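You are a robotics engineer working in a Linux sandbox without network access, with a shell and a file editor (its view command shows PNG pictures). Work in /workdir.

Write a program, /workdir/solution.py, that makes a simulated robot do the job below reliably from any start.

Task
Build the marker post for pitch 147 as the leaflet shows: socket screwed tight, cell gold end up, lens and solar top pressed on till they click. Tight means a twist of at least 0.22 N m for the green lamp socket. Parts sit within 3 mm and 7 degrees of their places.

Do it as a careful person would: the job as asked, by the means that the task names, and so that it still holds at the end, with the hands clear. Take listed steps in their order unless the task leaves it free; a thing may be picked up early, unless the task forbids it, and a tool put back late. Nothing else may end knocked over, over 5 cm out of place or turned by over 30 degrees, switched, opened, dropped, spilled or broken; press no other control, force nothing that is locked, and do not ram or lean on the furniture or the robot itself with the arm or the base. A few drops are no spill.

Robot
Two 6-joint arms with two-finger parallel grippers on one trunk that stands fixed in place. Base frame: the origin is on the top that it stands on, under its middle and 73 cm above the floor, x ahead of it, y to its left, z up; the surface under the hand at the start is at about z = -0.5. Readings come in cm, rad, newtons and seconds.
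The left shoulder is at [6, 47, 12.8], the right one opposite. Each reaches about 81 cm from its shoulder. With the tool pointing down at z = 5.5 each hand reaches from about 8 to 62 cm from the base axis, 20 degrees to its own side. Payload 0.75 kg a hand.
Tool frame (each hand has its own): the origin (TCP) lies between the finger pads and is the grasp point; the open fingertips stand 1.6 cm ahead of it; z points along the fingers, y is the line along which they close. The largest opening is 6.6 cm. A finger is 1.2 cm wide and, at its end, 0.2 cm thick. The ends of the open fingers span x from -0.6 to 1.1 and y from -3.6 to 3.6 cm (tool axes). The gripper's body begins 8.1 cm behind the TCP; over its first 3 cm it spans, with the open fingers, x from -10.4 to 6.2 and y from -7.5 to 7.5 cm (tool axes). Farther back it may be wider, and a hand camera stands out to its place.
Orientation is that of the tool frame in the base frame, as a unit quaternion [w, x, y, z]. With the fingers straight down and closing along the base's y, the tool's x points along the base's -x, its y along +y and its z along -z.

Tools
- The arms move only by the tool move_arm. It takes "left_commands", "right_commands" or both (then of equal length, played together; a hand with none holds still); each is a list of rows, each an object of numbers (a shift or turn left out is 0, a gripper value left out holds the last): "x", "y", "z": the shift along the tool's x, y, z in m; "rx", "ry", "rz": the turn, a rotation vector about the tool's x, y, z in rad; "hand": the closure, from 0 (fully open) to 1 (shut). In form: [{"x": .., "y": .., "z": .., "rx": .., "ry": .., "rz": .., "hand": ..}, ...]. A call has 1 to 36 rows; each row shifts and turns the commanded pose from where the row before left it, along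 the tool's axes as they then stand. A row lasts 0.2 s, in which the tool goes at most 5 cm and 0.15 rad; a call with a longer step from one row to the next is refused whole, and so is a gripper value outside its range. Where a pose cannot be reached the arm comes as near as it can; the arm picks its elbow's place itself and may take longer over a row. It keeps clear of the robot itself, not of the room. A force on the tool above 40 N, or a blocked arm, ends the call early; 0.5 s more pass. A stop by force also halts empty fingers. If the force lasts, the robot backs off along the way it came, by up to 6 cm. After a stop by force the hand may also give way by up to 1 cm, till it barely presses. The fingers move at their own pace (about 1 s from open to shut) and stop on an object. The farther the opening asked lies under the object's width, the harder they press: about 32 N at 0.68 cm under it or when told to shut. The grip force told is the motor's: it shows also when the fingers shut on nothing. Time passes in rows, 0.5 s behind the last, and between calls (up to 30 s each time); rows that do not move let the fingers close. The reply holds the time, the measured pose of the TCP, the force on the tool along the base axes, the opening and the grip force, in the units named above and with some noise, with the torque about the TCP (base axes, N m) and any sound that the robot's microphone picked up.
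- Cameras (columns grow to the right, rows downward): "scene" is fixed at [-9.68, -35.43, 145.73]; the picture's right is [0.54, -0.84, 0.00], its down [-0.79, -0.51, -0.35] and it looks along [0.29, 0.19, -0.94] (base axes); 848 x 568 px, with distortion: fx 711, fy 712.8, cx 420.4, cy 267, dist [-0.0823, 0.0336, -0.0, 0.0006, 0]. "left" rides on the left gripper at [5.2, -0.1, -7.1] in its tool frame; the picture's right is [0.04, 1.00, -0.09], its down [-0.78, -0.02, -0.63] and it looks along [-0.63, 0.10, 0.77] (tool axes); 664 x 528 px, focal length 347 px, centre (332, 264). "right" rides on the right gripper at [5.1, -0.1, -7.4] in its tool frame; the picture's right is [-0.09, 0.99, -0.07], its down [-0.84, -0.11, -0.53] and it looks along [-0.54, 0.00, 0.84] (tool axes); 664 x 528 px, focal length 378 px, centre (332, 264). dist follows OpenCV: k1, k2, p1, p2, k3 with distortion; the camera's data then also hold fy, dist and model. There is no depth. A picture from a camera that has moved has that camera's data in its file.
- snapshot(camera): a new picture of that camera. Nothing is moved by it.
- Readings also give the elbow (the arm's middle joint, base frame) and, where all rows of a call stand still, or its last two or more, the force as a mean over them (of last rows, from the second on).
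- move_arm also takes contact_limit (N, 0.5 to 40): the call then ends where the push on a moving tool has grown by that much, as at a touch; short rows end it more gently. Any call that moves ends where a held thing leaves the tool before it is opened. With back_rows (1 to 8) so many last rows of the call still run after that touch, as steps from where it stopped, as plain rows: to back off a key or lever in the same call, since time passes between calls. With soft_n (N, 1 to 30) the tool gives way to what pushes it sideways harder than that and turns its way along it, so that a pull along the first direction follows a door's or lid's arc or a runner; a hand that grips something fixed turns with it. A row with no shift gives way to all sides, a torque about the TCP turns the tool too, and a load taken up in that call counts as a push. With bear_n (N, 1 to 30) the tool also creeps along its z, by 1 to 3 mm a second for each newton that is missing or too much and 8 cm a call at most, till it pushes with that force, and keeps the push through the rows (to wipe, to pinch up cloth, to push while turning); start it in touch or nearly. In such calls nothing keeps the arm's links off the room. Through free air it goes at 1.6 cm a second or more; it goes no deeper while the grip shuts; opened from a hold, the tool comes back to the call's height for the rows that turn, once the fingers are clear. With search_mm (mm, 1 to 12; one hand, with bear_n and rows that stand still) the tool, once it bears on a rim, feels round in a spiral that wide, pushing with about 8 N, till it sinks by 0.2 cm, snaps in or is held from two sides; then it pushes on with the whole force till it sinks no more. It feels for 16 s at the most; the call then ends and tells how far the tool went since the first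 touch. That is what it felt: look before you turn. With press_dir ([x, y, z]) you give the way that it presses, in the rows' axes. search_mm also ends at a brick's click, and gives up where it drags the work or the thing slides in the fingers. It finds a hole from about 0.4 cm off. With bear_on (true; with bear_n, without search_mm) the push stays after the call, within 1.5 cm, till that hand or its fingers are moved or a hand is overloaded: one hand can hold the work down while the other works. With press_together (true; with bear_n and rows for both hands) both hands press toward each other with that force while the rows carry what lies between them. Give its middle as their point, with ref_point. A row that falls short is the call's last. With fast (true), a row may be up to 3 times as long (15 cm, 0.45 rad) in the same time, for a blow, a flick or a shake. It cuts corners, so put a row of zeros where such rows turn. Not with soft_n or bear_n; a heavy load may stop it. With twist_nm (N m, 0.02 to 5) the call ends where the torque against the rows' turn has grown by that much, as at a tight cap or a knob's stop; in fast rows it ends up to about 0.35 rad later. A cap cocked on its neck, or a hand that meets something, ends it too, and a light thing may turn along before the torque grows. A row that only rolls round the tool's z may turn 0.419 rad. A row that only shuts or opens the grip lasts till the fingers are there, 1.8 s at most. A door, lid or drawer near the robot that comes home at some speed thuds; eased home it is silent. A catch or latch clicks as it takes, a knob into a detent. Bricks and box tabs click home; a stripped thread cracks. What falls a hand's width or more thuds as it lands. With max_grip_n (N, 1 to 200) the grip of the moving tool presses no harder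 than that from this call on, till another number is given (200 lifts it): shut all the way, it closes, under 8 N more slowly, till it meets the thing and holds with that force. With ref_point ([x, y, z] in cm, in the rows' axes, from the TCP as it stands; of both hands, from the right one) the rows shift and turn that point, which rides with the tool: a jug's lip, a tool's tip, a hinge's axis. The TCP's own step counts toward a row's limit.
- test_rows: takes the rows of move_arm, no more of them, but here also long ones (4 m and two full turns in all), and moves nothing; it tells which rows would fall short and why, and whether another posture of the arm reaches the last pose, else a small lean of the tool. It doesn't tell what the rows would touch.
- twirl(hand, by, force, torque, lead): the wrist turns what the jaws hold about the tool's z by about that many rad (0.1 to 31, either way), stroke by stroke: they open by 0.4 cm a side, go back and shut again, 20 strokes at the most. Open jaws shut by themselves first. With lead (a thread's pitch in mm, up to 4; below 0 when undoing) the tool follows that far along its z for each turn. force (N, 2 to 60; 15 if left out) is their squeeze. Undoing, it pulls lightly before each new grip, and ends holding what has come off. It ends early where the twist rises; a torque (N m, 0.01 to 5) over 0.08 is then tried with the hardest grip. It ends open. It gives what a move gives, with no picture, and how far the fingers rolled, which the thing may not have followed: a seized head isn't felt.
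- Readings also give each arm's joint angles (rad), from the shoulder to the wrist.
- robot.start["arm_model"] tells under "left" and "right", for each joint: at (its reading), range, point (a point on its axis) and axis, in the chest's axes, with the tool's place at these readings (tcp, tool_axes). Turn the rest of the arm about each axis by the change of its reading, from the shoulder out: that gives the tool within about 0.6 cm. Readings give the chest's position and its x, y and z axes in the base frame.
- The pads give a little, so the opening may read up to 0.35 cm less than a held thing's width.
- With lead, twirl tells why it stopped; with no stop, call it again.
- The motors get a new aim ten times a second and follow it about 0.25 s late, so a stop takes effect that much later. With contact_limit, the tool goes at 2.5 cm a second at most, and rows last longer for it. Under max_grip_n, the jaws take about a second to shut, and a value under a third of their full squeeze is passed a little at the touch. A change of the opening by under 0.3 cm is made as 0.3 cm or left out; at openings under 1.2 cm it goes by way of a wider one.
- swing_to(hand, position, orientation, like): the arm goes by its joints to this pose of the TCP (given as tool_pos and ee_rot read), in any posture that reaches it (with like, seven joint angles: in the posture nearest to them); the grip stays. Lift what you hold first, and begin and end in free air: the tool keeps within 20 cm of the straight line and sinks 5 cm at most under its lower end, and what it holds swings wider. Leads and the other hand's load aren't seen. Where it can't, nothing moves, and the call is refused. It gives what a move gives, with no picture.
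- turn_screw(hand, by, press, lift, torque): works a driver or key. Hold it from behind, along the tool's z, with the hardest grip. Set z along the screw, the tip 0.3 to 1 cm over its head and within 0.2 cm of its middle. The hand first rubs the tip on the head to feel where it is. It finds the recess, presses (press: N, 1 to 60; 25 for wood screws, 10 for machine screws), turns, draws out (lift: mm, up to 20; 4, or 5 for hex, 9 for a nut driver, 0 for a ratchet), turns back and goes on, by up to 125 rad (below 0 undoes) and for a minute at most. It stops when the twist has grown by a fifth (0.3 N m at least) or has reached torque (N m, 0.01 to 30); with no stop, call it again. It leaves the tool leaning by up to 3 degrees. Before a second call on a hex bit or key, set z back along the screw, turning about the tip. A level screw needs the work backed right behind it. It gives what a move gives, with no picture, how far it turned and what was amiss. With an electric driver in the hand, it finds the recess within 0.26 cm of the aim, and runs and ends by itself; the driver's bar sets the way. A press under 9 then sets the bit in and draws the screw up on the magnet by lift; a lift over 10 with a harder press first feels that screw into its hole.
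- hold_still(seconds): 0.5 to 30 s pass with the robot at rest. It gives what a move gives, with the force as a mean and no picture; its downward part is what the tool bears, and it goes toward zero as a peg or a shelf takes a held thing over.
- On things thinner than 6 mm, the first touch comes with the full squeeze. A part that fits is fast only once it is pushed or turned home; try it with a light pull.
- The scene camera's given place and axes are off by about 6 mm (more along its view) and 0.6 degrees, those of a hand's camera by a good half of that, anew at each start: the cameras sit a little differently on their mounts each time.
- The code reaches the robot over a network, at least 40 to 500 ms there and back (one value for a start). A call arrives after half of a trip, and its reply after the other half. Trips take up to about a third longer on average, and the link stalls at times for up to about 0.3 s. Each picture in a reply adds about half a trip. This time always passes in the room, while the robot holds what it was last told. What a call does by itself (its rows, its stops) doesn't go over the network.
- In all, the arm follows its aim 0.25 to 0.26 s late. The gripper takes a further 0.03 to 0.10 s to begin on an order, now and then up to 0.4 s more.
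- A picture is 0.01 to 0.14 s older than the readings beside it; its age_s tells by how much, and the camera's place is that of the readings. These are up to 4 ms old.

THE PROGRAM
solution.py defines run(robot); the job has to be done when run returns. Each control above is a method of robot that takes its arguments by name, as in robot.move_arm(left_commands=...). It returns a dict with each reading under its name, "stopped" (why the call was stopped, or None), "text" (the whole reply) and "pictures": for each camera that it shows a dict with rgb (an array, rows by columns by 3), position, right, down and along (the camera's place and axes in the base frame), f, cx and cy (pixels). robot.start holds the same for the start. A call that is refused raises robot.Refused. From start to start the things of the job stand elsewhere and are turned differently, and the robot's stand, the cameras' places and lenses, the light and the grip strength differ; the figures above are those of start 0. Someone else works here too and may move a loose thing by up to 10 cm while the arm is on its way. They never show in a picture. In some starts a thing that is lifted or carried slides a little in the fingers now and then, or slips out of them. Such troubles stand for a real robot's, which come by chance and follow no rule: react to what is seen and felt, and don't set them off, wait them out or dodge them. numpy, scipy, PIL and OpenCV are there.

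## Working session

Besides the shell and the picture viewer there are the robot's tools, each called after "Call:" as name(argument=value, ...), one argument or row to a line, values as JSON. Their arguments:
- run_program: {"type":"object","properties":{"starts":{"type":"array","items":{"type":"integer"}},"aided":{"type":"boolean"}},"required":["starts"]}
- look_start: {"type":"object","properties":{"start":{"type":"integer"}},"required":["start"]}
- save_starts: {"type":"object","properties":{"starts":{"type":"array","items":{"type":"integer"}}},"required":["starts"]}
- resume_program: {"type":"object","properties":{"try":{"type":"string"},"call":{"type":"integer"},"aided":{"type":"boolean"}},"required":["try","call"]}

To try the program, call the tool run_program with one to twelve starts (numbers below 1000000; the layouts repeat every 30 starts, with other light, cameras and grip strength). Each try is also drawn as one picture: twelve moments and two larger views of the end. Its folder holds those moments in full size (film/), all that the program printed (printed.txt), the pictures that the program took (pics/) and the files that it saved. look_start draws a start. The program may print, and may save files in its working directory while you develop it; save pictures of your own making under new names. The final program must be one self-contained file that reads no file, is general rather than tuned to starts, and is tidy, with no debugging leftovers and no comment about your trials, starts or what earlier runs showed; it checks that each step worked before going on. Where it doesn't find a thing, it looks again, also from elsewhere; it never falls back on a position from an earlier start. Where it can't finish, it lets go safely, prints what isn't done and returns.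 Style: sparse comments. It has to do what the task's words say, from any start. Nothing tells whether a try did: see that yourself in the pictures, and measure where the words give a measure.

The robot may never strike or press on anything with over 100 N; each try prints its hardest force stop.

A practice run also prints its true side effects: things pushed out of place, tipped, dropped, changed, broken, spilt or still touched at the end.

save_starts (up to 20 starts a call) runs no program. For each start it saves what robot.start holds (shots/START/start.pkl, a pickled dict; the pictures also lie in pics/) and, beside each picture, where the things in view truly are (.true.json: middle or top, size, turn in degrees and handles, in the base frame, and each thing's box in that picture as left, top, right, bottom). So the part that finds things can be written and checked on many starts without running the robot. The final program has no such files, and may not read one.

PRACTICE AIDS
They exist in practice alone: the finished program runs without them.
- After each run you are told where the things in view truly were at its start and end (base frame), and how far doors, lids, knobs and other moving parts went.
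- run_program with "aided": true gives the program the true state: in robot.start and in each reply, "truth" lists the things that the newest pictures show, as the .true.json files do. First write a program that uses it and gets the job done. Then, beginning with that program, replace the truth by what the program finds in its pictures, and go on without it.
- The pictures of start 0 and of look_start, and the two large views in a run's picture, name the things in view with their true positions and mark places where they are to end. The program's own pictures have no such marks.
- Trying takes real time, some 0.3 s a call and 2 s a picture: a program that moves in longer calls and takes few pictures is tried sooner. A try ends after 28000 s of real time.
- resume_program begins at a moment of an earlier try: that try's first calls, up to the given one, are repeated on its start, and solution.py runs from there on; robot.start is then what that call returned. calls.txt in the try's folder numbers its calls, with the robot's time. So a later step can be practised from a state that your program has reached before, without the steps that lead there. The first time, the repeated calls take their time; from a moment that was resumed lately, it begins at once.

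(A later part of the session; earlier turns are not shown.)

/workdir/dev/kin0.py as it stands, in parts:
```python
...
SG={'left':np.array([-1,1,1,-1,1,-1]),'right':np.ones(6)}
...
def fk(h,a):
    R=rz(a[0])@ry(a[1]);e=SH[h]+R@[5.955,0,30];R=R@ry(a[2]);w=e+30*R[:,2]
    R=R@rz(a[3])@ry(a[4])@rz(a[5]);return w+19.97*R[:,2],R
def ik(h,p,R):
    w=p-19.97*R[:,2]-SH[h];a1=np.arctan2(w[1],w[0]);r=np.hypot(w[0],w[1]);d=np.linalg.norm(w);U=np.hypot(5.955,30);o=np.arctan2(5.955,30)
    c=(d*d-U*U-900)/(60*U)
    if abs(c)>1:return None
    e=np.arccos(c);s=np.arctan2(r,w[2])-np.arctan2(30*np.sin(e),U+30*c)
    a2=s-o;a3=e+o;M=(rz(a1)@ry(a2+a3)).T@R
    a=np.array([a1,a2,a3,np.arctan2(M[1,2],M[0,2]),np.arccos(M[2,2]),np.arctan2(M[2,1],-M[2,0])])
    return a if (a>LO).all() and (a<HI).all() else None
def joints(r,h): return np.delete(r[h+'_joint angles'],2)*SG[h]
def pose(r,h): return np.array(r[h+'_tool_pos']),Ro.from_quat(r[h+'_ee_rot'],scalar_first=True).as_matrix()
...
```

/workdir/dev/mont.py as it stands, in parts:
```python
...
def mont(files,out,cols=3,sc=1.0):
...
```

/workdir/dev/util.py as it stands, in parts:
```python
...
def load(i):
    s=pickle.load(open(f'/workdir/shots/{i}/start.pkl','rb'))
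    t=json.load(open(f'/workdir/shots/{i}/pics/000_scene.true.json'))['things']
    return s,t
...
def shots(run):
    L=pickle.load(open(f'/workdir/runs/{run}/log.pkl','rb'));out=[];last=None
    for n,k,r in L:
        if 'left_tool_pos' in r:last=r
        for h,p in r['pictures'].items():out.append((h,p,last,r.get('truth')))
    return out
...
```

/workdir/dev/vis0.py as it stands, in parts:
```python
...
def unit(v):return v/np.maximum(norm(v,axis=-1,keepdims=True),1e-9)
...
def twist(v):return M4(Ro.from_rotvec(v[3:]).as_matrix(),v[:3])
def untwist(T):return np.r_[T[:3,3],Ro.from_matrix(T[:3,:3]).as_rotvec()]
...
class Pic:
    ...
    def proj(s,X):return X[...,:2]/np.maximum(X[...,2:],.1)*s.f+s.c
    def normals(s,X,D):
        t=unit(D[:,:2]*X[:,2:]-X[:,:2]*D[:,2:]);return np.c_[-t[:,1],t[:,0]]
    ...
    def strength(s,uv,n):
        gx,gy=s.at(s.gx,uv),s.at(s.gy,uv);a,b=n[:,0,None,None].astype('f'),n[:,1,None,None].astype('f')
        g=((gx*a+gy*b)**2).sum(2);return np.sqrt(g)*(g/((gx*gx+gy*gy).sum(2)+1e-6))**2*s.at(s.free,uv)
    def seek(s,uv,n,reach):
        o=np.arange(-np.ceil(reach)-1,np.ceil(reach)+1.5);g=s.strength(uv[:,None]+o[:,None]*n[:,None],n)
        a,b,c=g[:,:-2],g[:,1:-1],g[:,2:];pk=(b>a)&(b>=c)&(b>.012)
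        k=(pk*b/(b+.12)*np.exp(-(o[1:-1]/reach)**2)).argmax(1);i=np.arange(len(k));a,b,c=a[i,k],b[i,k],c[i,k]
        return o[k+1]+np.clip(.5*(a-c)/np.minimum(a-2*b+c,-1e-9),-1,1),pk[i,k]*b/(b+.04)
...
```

View /tmp/m.png

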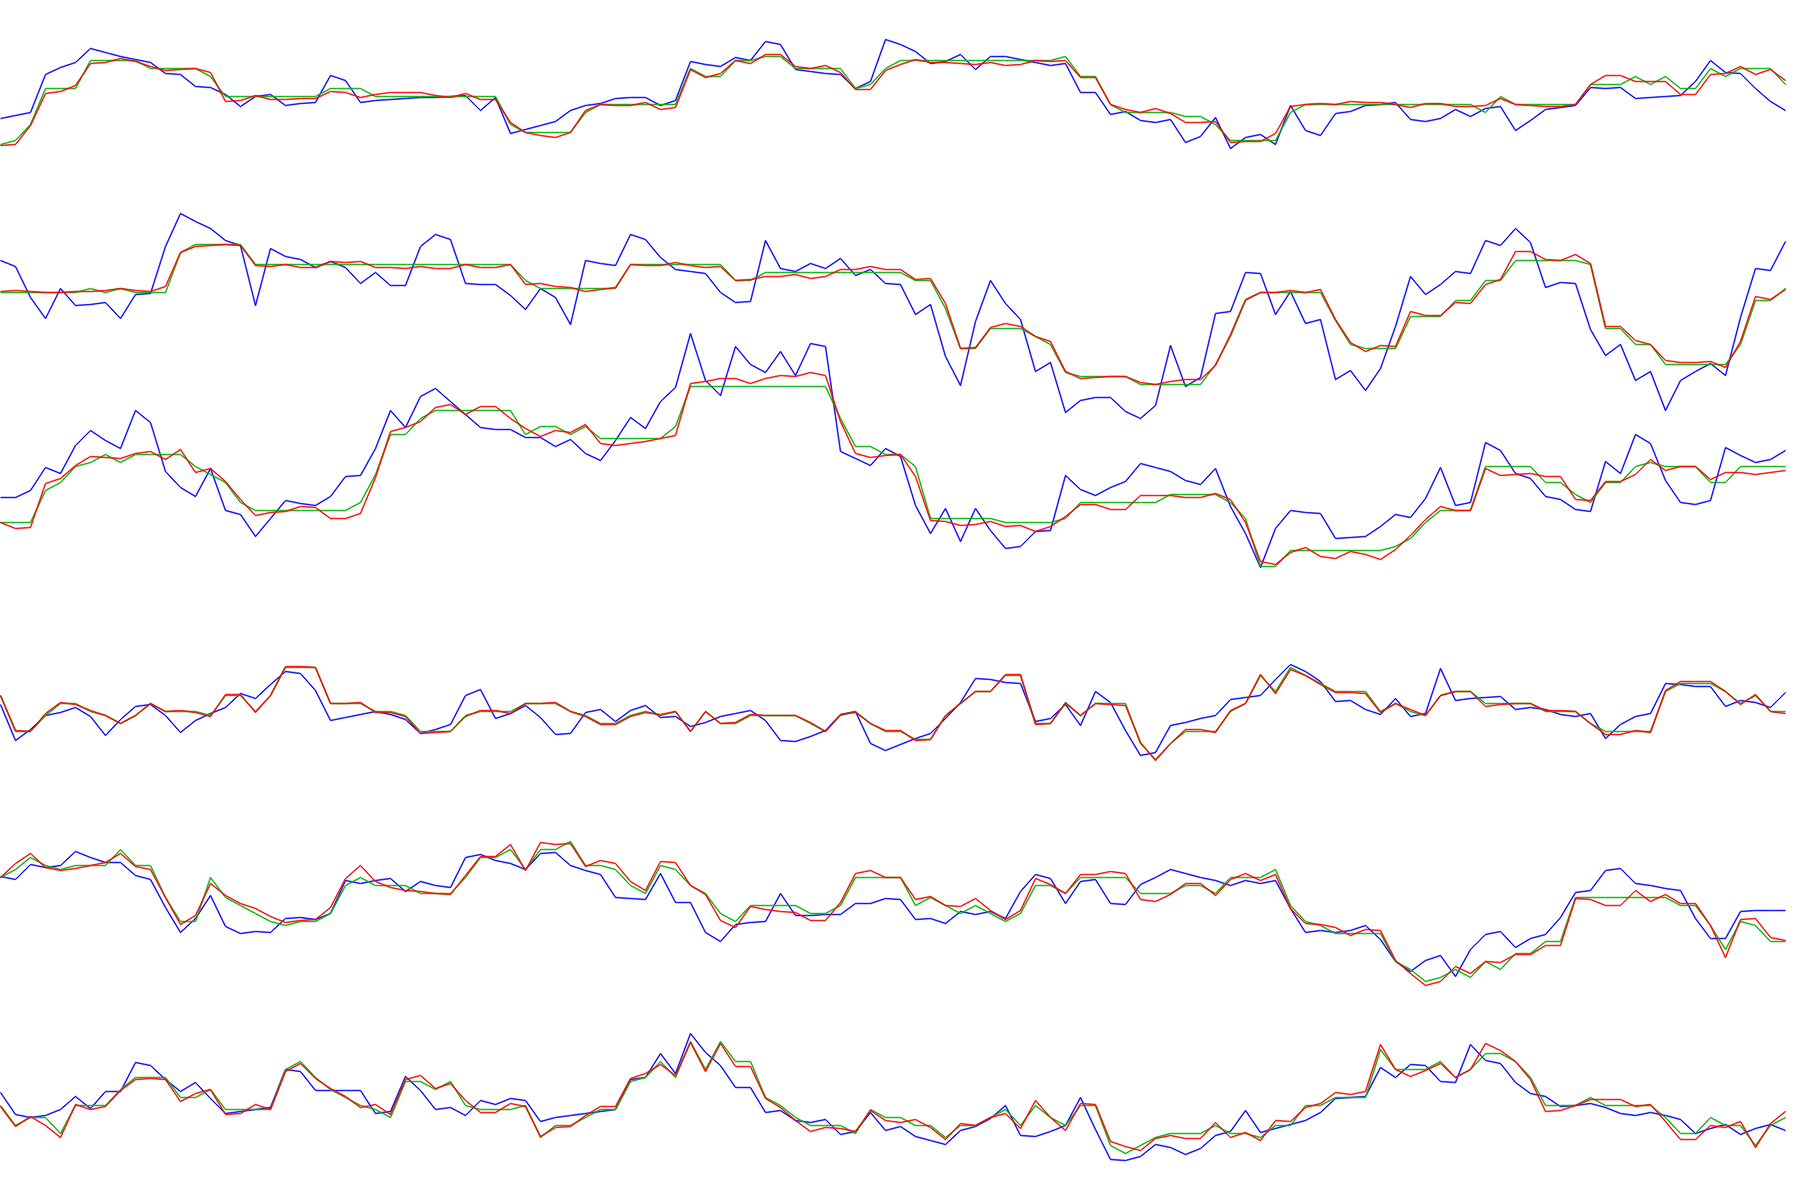

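View /tmp/m2.png

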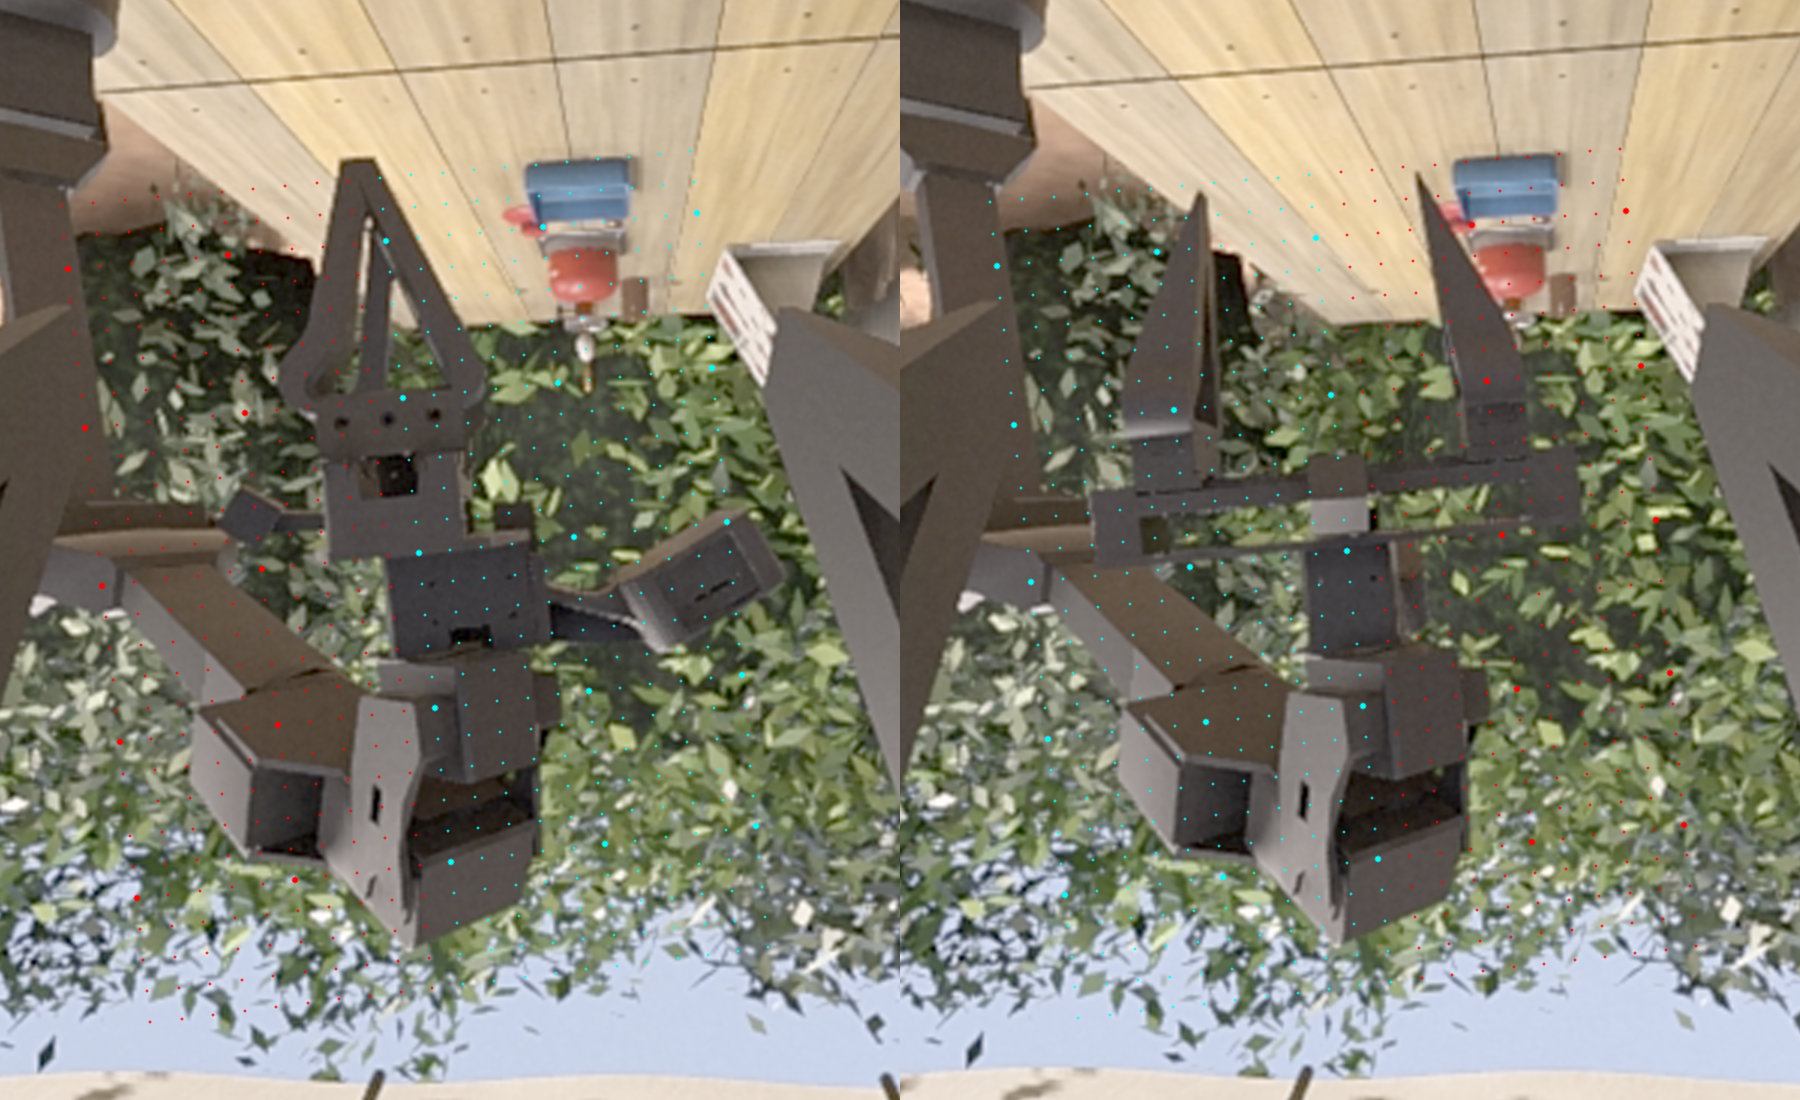

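```bash
cd /workdir; cat > /tmp/a.py <<'E'
from dev.ba import *
from dev.kin0 import pose
L=pickle.load(open('runs/008_start0/log.pkl','rb'));h='right'
hs=[i for i,l in enumerate(L) if l[0]=='hold_still'];R=[l[2] for l in L[hs[0]:hs[1]]]
J=np.array([joints(r,h) for r in R]);C=np.array([ik(h,*r['cmd'][h]) for r in R]);Q=np.array([ik(h,*pose(r,h)) for r in R])
for j in range(6):print(np.diff(np.unique((J[:,j]*1000).round()))[:25].astype(int))
for i in range(165,190):
    r=R[i];p,Rm=pose(r,h);pf,Rf=fk(h,J[i])
    print(((J[i]-J[165])*1000).round().astype(int),((C[i]-J[i])*1000).round().astype(int),(10*(p-pose(R[165],h)[0])).round(1),(10*(p-pf)).round(2),(Ro.from_matrix(Rm@Rf.T).as_rotvec()*1000).round(1),r[h+'_ft_force'],r[h+'_ft_torque'])
print(np.std([10*(pose(r,h)[0]-fk(h,j)[0]) for r,j in zip(R,J)],0))
def jacob(q):
    p,Rm=fk(h,q);return np.array([np.r_[(fk(h,q+1e-5*e)[0]-p)/100,Ro.from_matrix(fk(h,q+1e-5*e)[1]@Rm.T).as_rotvec()]/1e-5 for e in np.eye(6)])
tau=np.array([jacob(j)@np.r_[r[h+'_ft_force'],r[h+'_ft_torque']] for r,j in zip(R,J)])
for j in range(6):
    e=(C-J)[150:,j];k=np.polyfit(e,tau[150:,j],1);print(j,k,np.std(tau[150:,j]-np.polyval(k,e)),np.std(tau[150:,j]))
E
python3 /tmp/a.py
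```

```text
[2 1 2 2 2 1 2 2 2 1 2 2 2 1 2]
[2 1 2 2 2 1 2 2 2 1 2 2 2 1 2 2 2 1 2 2 2 1 2 2 2]
[1 2 2 3 4 2 1 2 2 2 1 2 2 2 1 2 2 2 1 2 2 2 1 2 2]
[2 2 1 2 2 2 1 2 2 1 2 2 2 1 2 2 2 1]
[1 2 2 2 1 2 2 2 1 2 2 2 1 2 2 2 1 2 2 2 1 2]
[2 2 1 2 2 2 1 2 2 2 1 2 2 2 1 2 2 2 1 6]
[0 0 0 0 0 0] [  8  -7  -1 -13 -11   6] [0. 0. 0.] [-0.22  0.16  0.38] [ 1.3 -1.6 -2.1] [0.1, 0.3, -1.0] [0.07, -0.02, -0.07]
[  0  -2   0 -10  -4   2] [ 6 -7  4 -9 -2  5] [ 1.7 -1.3 -1.3] [ 0.21  0.06 -0.74] [-1.1 -1.5 -1. ] [3.6, 0.8, 2.2] [-0.01, -0.01, 0.03]
[  0  -2   0 -14  -4   4] [ 6 -4  3 -5  0  6] [ 1.8 -1.6 -1.7] [-0.06  0.27 -0.68] [0.6 0.9 0.3] [2.3, 1.5, -0.2] [0.06, -0.03, -0.05]
[  0  -2   2 -10  -4   5] [ 6 11  0 -2  2  4] [ 1.6 -1.4 -1.6] [ 0.28  0.05 -0.32] [-1.5  0.7 -2.5] [1.0, 0.3, 1.3] [-0.04, -0.01, 0.04]
[-1 -2  2 -7 -2  5] [ 2  1 -3 -4 -1  3] [ 1.5 -1.7 -1.3] [ 0.53 -0.22 -0.25] [-0.5  0.7 -2.2] [-0.3, 0.3, -0.4] [0.01, -0.06, -0.02]
[-1 -2  2 -7 -2  5] [ 3  3 -4 -3 -2  4] [ 1.5 -1.7 -1.3] [ 0.53 -0.22 -0.25] [-0.5  0.7 -2.2] [-0.7, 0.2, -1.2] [0.0, -0.03, -0.08]
[-3  3  2 -7 -4  7] [10 14  0 -2 -1  6] [ 2.6 -1.2 -2.9] [-0.18  0.18 -0.12] [-1.   1.7  0. ] [0.1, -0.3, 1.2] [-0.01, -0.03, 0.01]
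[-7 10  0 -2  0  5] [ 6  8 -7 -3 -6  9] [ 4.4 -1.4 -4.8] [ 0.23 -0.08 -0.48] [-2.5  1.3 -0.7] [-3.3, -1.6, -2.0] [-0.01, -0.05, -0.1]
[-7 19 -4  0  0  5] [  9   8 -10  -5  -4  14] [ 6.  -0.1 -5.9] [ 0.05 -0.1   0.12] [-0.2  0.4 -0.8] [-3.5, -2.0, -2.3] [-0.05, -0.01, 0.01]
[ -7  21 -16   7   0   4] [ 10   6  -6 -11  -5   9] [ 6.8  1.6 -2.1] [ 0.04 -0.08 -0.43] [-2.  -0.6  0.6] [-1.8, -1.7, -0.9] [0.0, 0.0, -0.02]
[ -7  21 -16   3   2   7] [ 7 -4  3 -3 -7  7] [ 6.5  1.5 -2.5] [-0.27  0.48 -0.24] [-0.7  1.1  2. ] [0.3, -0.7, -1.6] [0.06, -0.05, -0.06]
[  0  21 -12   9  -7   7] [10  2  4 -6 -5  8] [ 5.4  4.6 -2.6] [-0.06  0.46 -0.16] [-0.5 -0.6 -1. ] [1.9, 1.6, 1.9] [-0.06, 0.04, 0.05]
[  2  21 -12   7 -11  12] [ 2 -6  4 -5 -7  4] [ 5.8  4.7 -2.8] [ 0.03 -0.01 -0.36] [-1.1  1.1 -0.6] [1.8, 0.6, 0.1] [-0.01, 0.04, 0.04]
[  2  21 -12   5 -12  12] [ 0 -6  3 -6 -5  6] [ 6.3  4.7 -2.6] [0.17 0.17 0.02] [ 0.2  0.1 -0.7] [2.4, 1.7, 1.5] [0.0, 0.11, 0.07]
[  2  14 -12   3 -14  14] [  6 -13  -3  -9  -4   8] [5.4 3.7 0.3] [-0.01 -0.02  0.39] [ 1.5 -0.7 -0.7] [0.8, 1.8, -0.7] [-0.02, 0.02, -0.02]
[  2   8 -12   3 -14  14] [ 6 -5 -3 -9 -3  8] [4.3 3.4 2. ] [-0.03  0.28 -0.17] [1.2 0.9 0.9] [2.3, 0.2, 1.7] [-0.05, 0.07, 0.0]
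[  2   7 -12   3 -14  14] [  8  -9  -2 -11  -2   8] [3.8 3.  2.9] [-0.35 -0.02  0.36] [-0.5  0.4  0.4] [2.6, 2.3, 1.0] [-0.01, -0.01, 0.05]
[  2   7 -12  -2 -14  26] [ 8 -4  0 -7 -5  3] [4.7 2.6 2.2] [0.09 0.21 0.24] [-0.1  0.1 -0. ] [0.6, 0.0, -0.3] [0.03, -0.02, 0.01]
[  2   7 -11   0 -21  21] [ 9  7  2 -5 -4  6] [5.7 3.1 2.2] [ 0.13  0.02 -0.08] [-0.6 -1.4  0.2] [2.1, -1.3, 0.9] [-0.05, -0.03, -0.01]
[  2  15  -9  -2 -23  21] [ 4 11 -1 -8 -4  9] [ 7.9  3.7 -2.3] [ 0.52  0.03 -0.73] [-1.4  2.  -0.5] [0.0, -1.4, 0.8] [-0.02, 0.06, 0.05]
[  2  15  -5  -3 -26  21] [ 4  7  0 -6  1  9] [ 7.7  3.7 -3.4] [ 0.06  0.15 -0.45] [-1.3  0.6 -1.7] [1.0, 1.1, 2.0] [0.0, 0.07, 0.03]
[  2  15  -2   2 -25  23] [5 9 5 0 2 3] [ 6.8  4.1 -4. ] [ 0.06  0.13 -0.49] [-2.4  1.2 -1.6] [1.0, 1.5, 1.5] [-0.04, -0.04, -0.03]
[  2  19  -2   3 -23  19] [ 7  9 -5 -9 -6  7] [ 6.9  4.1 -5. ] [-0.11 -0.25  0.03] [-1.8  0.5  0.9] [-1.0, -0.7, -1.6] [0.03, 0.0, -0.01]
[  2  19  -2   3 -25  21] [ 5  8 -4 -8  3 14] [ 7.2  4.2 -4.8] [-0.16 -0.29  0.1 ] [-0.9  0.7 -0.9] [0.7, 0.5, 1.4] [-0.09, 0.07, 0.04]
[  0  24   9   0 -21  25] [ 9 11  0 -5  3  6] [  6.7   3.5 -11. ] [-0.62  0.31  0.34] [-0.9 -1.5  0.6] [0.9, 0.9, 2.0] [-0.01, 0.08, 0.03]
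[0.256 0.219 0.323]
0 [-15.654   0.063] 0.315920359097965 0.318945326122916
1 [-32.409   0.22 ] 0.31586182661110956 0.40220865203942785
2 [-76.371  -0.462] 0.46655465628347914 0.6352525702398397
3 [-1.576 -0.05 ] 0.1716564182705029 0.1717288809717254
4 [-30.921  -0.149] 0.3580556792269715 0.3711883200538763
5 [-0.967  0.006] 0.022064500799404068 0.022311885433184717
```

```bash
cd /workdir; cat > /tmp/a.py <<'E'
from dev.ba import *
out=pickle.load(open('dev/cal.pkl','rb'));ims=[];ims2=[];keep=[]
for run in('005_start0','005_start2','005_start5'):
    S=shots(run)
    for h in SG:
        V=[(c,r[h+'_grip_width']) for g,c,r,t in S if g==h]
        A=np.stack([c['rgb'] for c,w in V if w>6.5][:16]);m=np.exp(np.log(A+8.).mean(0))-8;pic=Pic(V[0][0]);X=out[run,h]['X']
        ims.append((255*(m[...,::-1]/255)**.6).astype('uint8'));print([w for c,w in V if w<6.5],np.mean([w for c,w in V if w>6.5]))
        keep.append((run,h,m,pic.f,X,[(c['rgb'],w) for c,w in V if w<6.5]))
        if len(ims2)<4:ims2+=[(255*(c['rgb'][...,::-1]/255)**.6).astype('uint8') for c,w in V if w<6.5]
mont(ims+ims2[1:],'/tmp/m.png',3,.9);pickle.dump(keep,open('dev/fing.pkl','wb'))
E
python3 /tmp/a.py
```

```text
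[5.0, 3.29, 1.71, 0.0] 6.5977500000000004
[5.0, 3.29, 1.71, 0.0] 6.609117647058825
[5.0, 3.3, 1.7, 0.0] 6.588823529411765
[5.0, 3.3, 1.7, 0.0] 6.59
[5.01, 3.3, 1.71, 0.0] 6.6
[5.01, 3.3, 1.71, 0.0] 6.6
```

View /tmp/m.png

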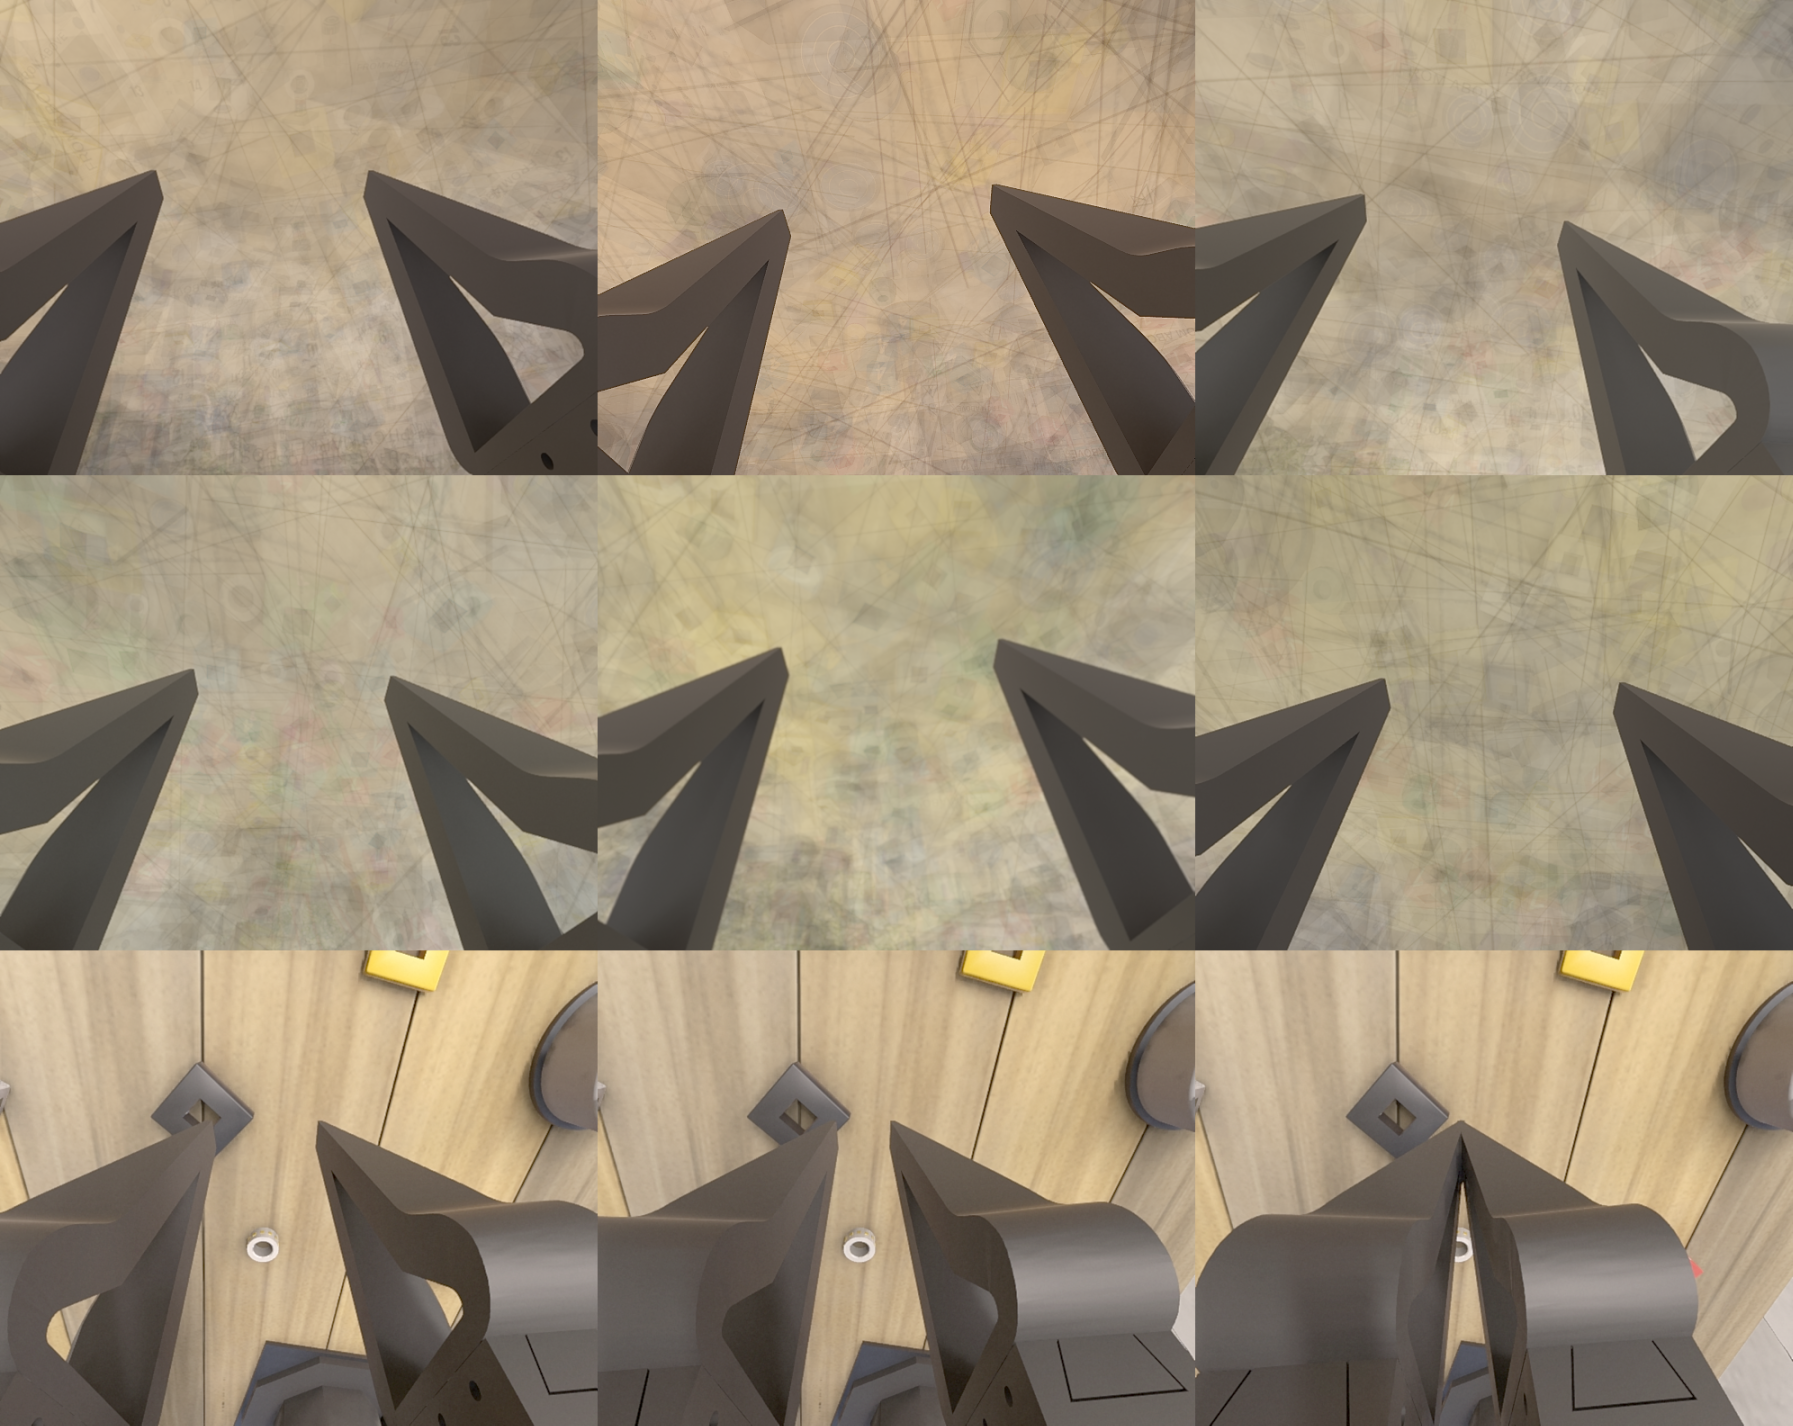

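```bash
cd /workdir; cat > dev/fingfit.py <<'E'
from dev.ba import *
K=pickle.load(open('dev/fing.pkl','rb'));cal=pickle.load(open('dev/cal.pkl','rb'))
def mk(rgb,f):return Pic(dict(rgb=rgb,f=f,cx=332,cy=264,right=[1,0,0],down=[0,1,0],along=[0,0,1],position=[0,0,0]))
def model(m,w):
    U=np.array([m[0],m[1],-2.5]);T0=np.array([m[2],m[3],m[4]]);T1=np.array([m[2],m[5],m[4]]);T2=np.array([m[6],m[5],m[7]]);L=np.array([m[8],m[9],-3.5])
    P=[];D=[]
    for s in(1,-1):
        for a,b,n in((U,T0,20),(T1,T2,8),(T2,L,20)):
            P.append((np.linspace(a,b,n+2)[1:-1]+[0,w/2,0])*[1,s,1]);D.append(np.tile(unit(b-a)*[1,s,1]*s,(n,1)))
    return np.concatenate(P),np.concatenate(D)
m=np.array([2.1,1.8,.75,.12,1.55,0,-.2,1.55,-2,.3]);x=np.r_[m,np.zeros(36)]
V=[[(mk(k[2],k[3]),6.6)]+[(mk(r,k[3]),w) for r,w in k[5][:3]] for k in K]
def X(x,i):return twist(x[10+6*i:16+6*i])@K[i][4]
for reach in(25,20,14,8,5,3,2):
    O=[]
    for i,vs in enumerate(V):
        for p,w in vs[:1 if reach>10 else 9]:
            P,D=model(x,w);T=X(x,i);C=app(inv(T),P);n=p.normals(C,D@T[:3,:3]);uv=p.proj(C);o=np.arange(-reach-1,reach+2.)
            g=p.strength(uv[:,None]+o[:,None]*n[:,None],n);uv=uv+n*o[g.argmax(1)][:,None];d,wt=p.seek(uv,n,1.5);O.append((i,p,w,uv+d[:,None]*n,n,wt))
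    def f(x):
        return np.concatenate([wt*((p.proj(app(inv(X(x,i)),model(x,w)[0]))-uv)*n).sum(1) for i,p,w,uv,n,wt in O]+[(x[10:].reshape(6,6)/[.05,.05,.05,.003,.003,.005]).ravel()*.3,(x[:10]-m)*.1])
    o=least_squares(f,x,loss='soft_l1',f_scale=.3);x=o.x;print(reach,np.median(abs(o.fun)),x[:10])
for i,k in enumerate(K):print(k[:2],x[10+6*i:13+6*i],np.degrees(x[13+6*i:16+6*i]),X(x,i)[:3,3],np.degrees(untwist(inv(cal[k[:2]]['X0'])@X(x,i))[3:]))
E
python3 dev/fingfit.py
```

```text
25 0.05281335981340759 [ 1.515  2.588  0.567  0.73   1.939  0.118 -0.359  1.946 -2.264  0.624]
20 0.04885069554166733 [ 1.749  1.673  0.883  0.331  1.274 -0.123  0.037  1.283 -1.614  0.321]
14 0.04385488955602904 [ 1.729  1.753  0.869  0.334  1.31  -0.11   0.015  1.32  -1.627  0.328]
8 0.11693740095069623 [ 1.651  1.976  0.821  0.188  1.588 -0.008 -0.155  1.601 -2.002  0.507]
5 0.1068703086494978 [ 1.643  1.995  0.83   0.163  1.589 -0.009 -0.155  1.599 -2.015  0.513]
3 0.10710379022189306 [ 1.643  1.996  0.83   0.162  1.59  -0.008 -0.156  1.6   -2.014  0.513]
2 0.10649554047400633 [ 1.643  1.996  0.831  0.16   1.59  -0.008 -0.156  1.6   -2.014  0.513]
('005_start0', 'left') [ 0.     0.001 -0.018] [-0.132  0.037 -0.21 ] [ 5.328 -0.022 -7.386] [ 0.306  0.294 -0.017]
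('005_start0', 'right') [ 0.006  0.    -0.044] [ 0.098 -0.034  0.168] [ 5.506  0.093 -8.069] [-0.083 -0.027  0.11 ]
('005_start2', 'left') [0.011 0.004 0.002] [-0.138 -0.023 -0.628] [ 5.656  0.075 -7.958] [-0.161  0.428 -0.442]
('005_start2', 'right') [-0.015  0.009  0.046] [ 0.084 -0.031  0.083] [ 5.293 -0.053 -7.115] [ 0.098 -0.263 -0.099]
('005_start5', 'left') [-0.006  0.001  0.016] [-0.166  0.045 -0.062] [ 5.134 -0.196 -7.264] [-0.229  0.252  0.063]
('005_start5', 'right') [ 0.004 -0.003 -0.001] [0.125 0.006 0.076] [ 5.224  0.462 -7.095] [-0.078 -0.106  0.   ]
```

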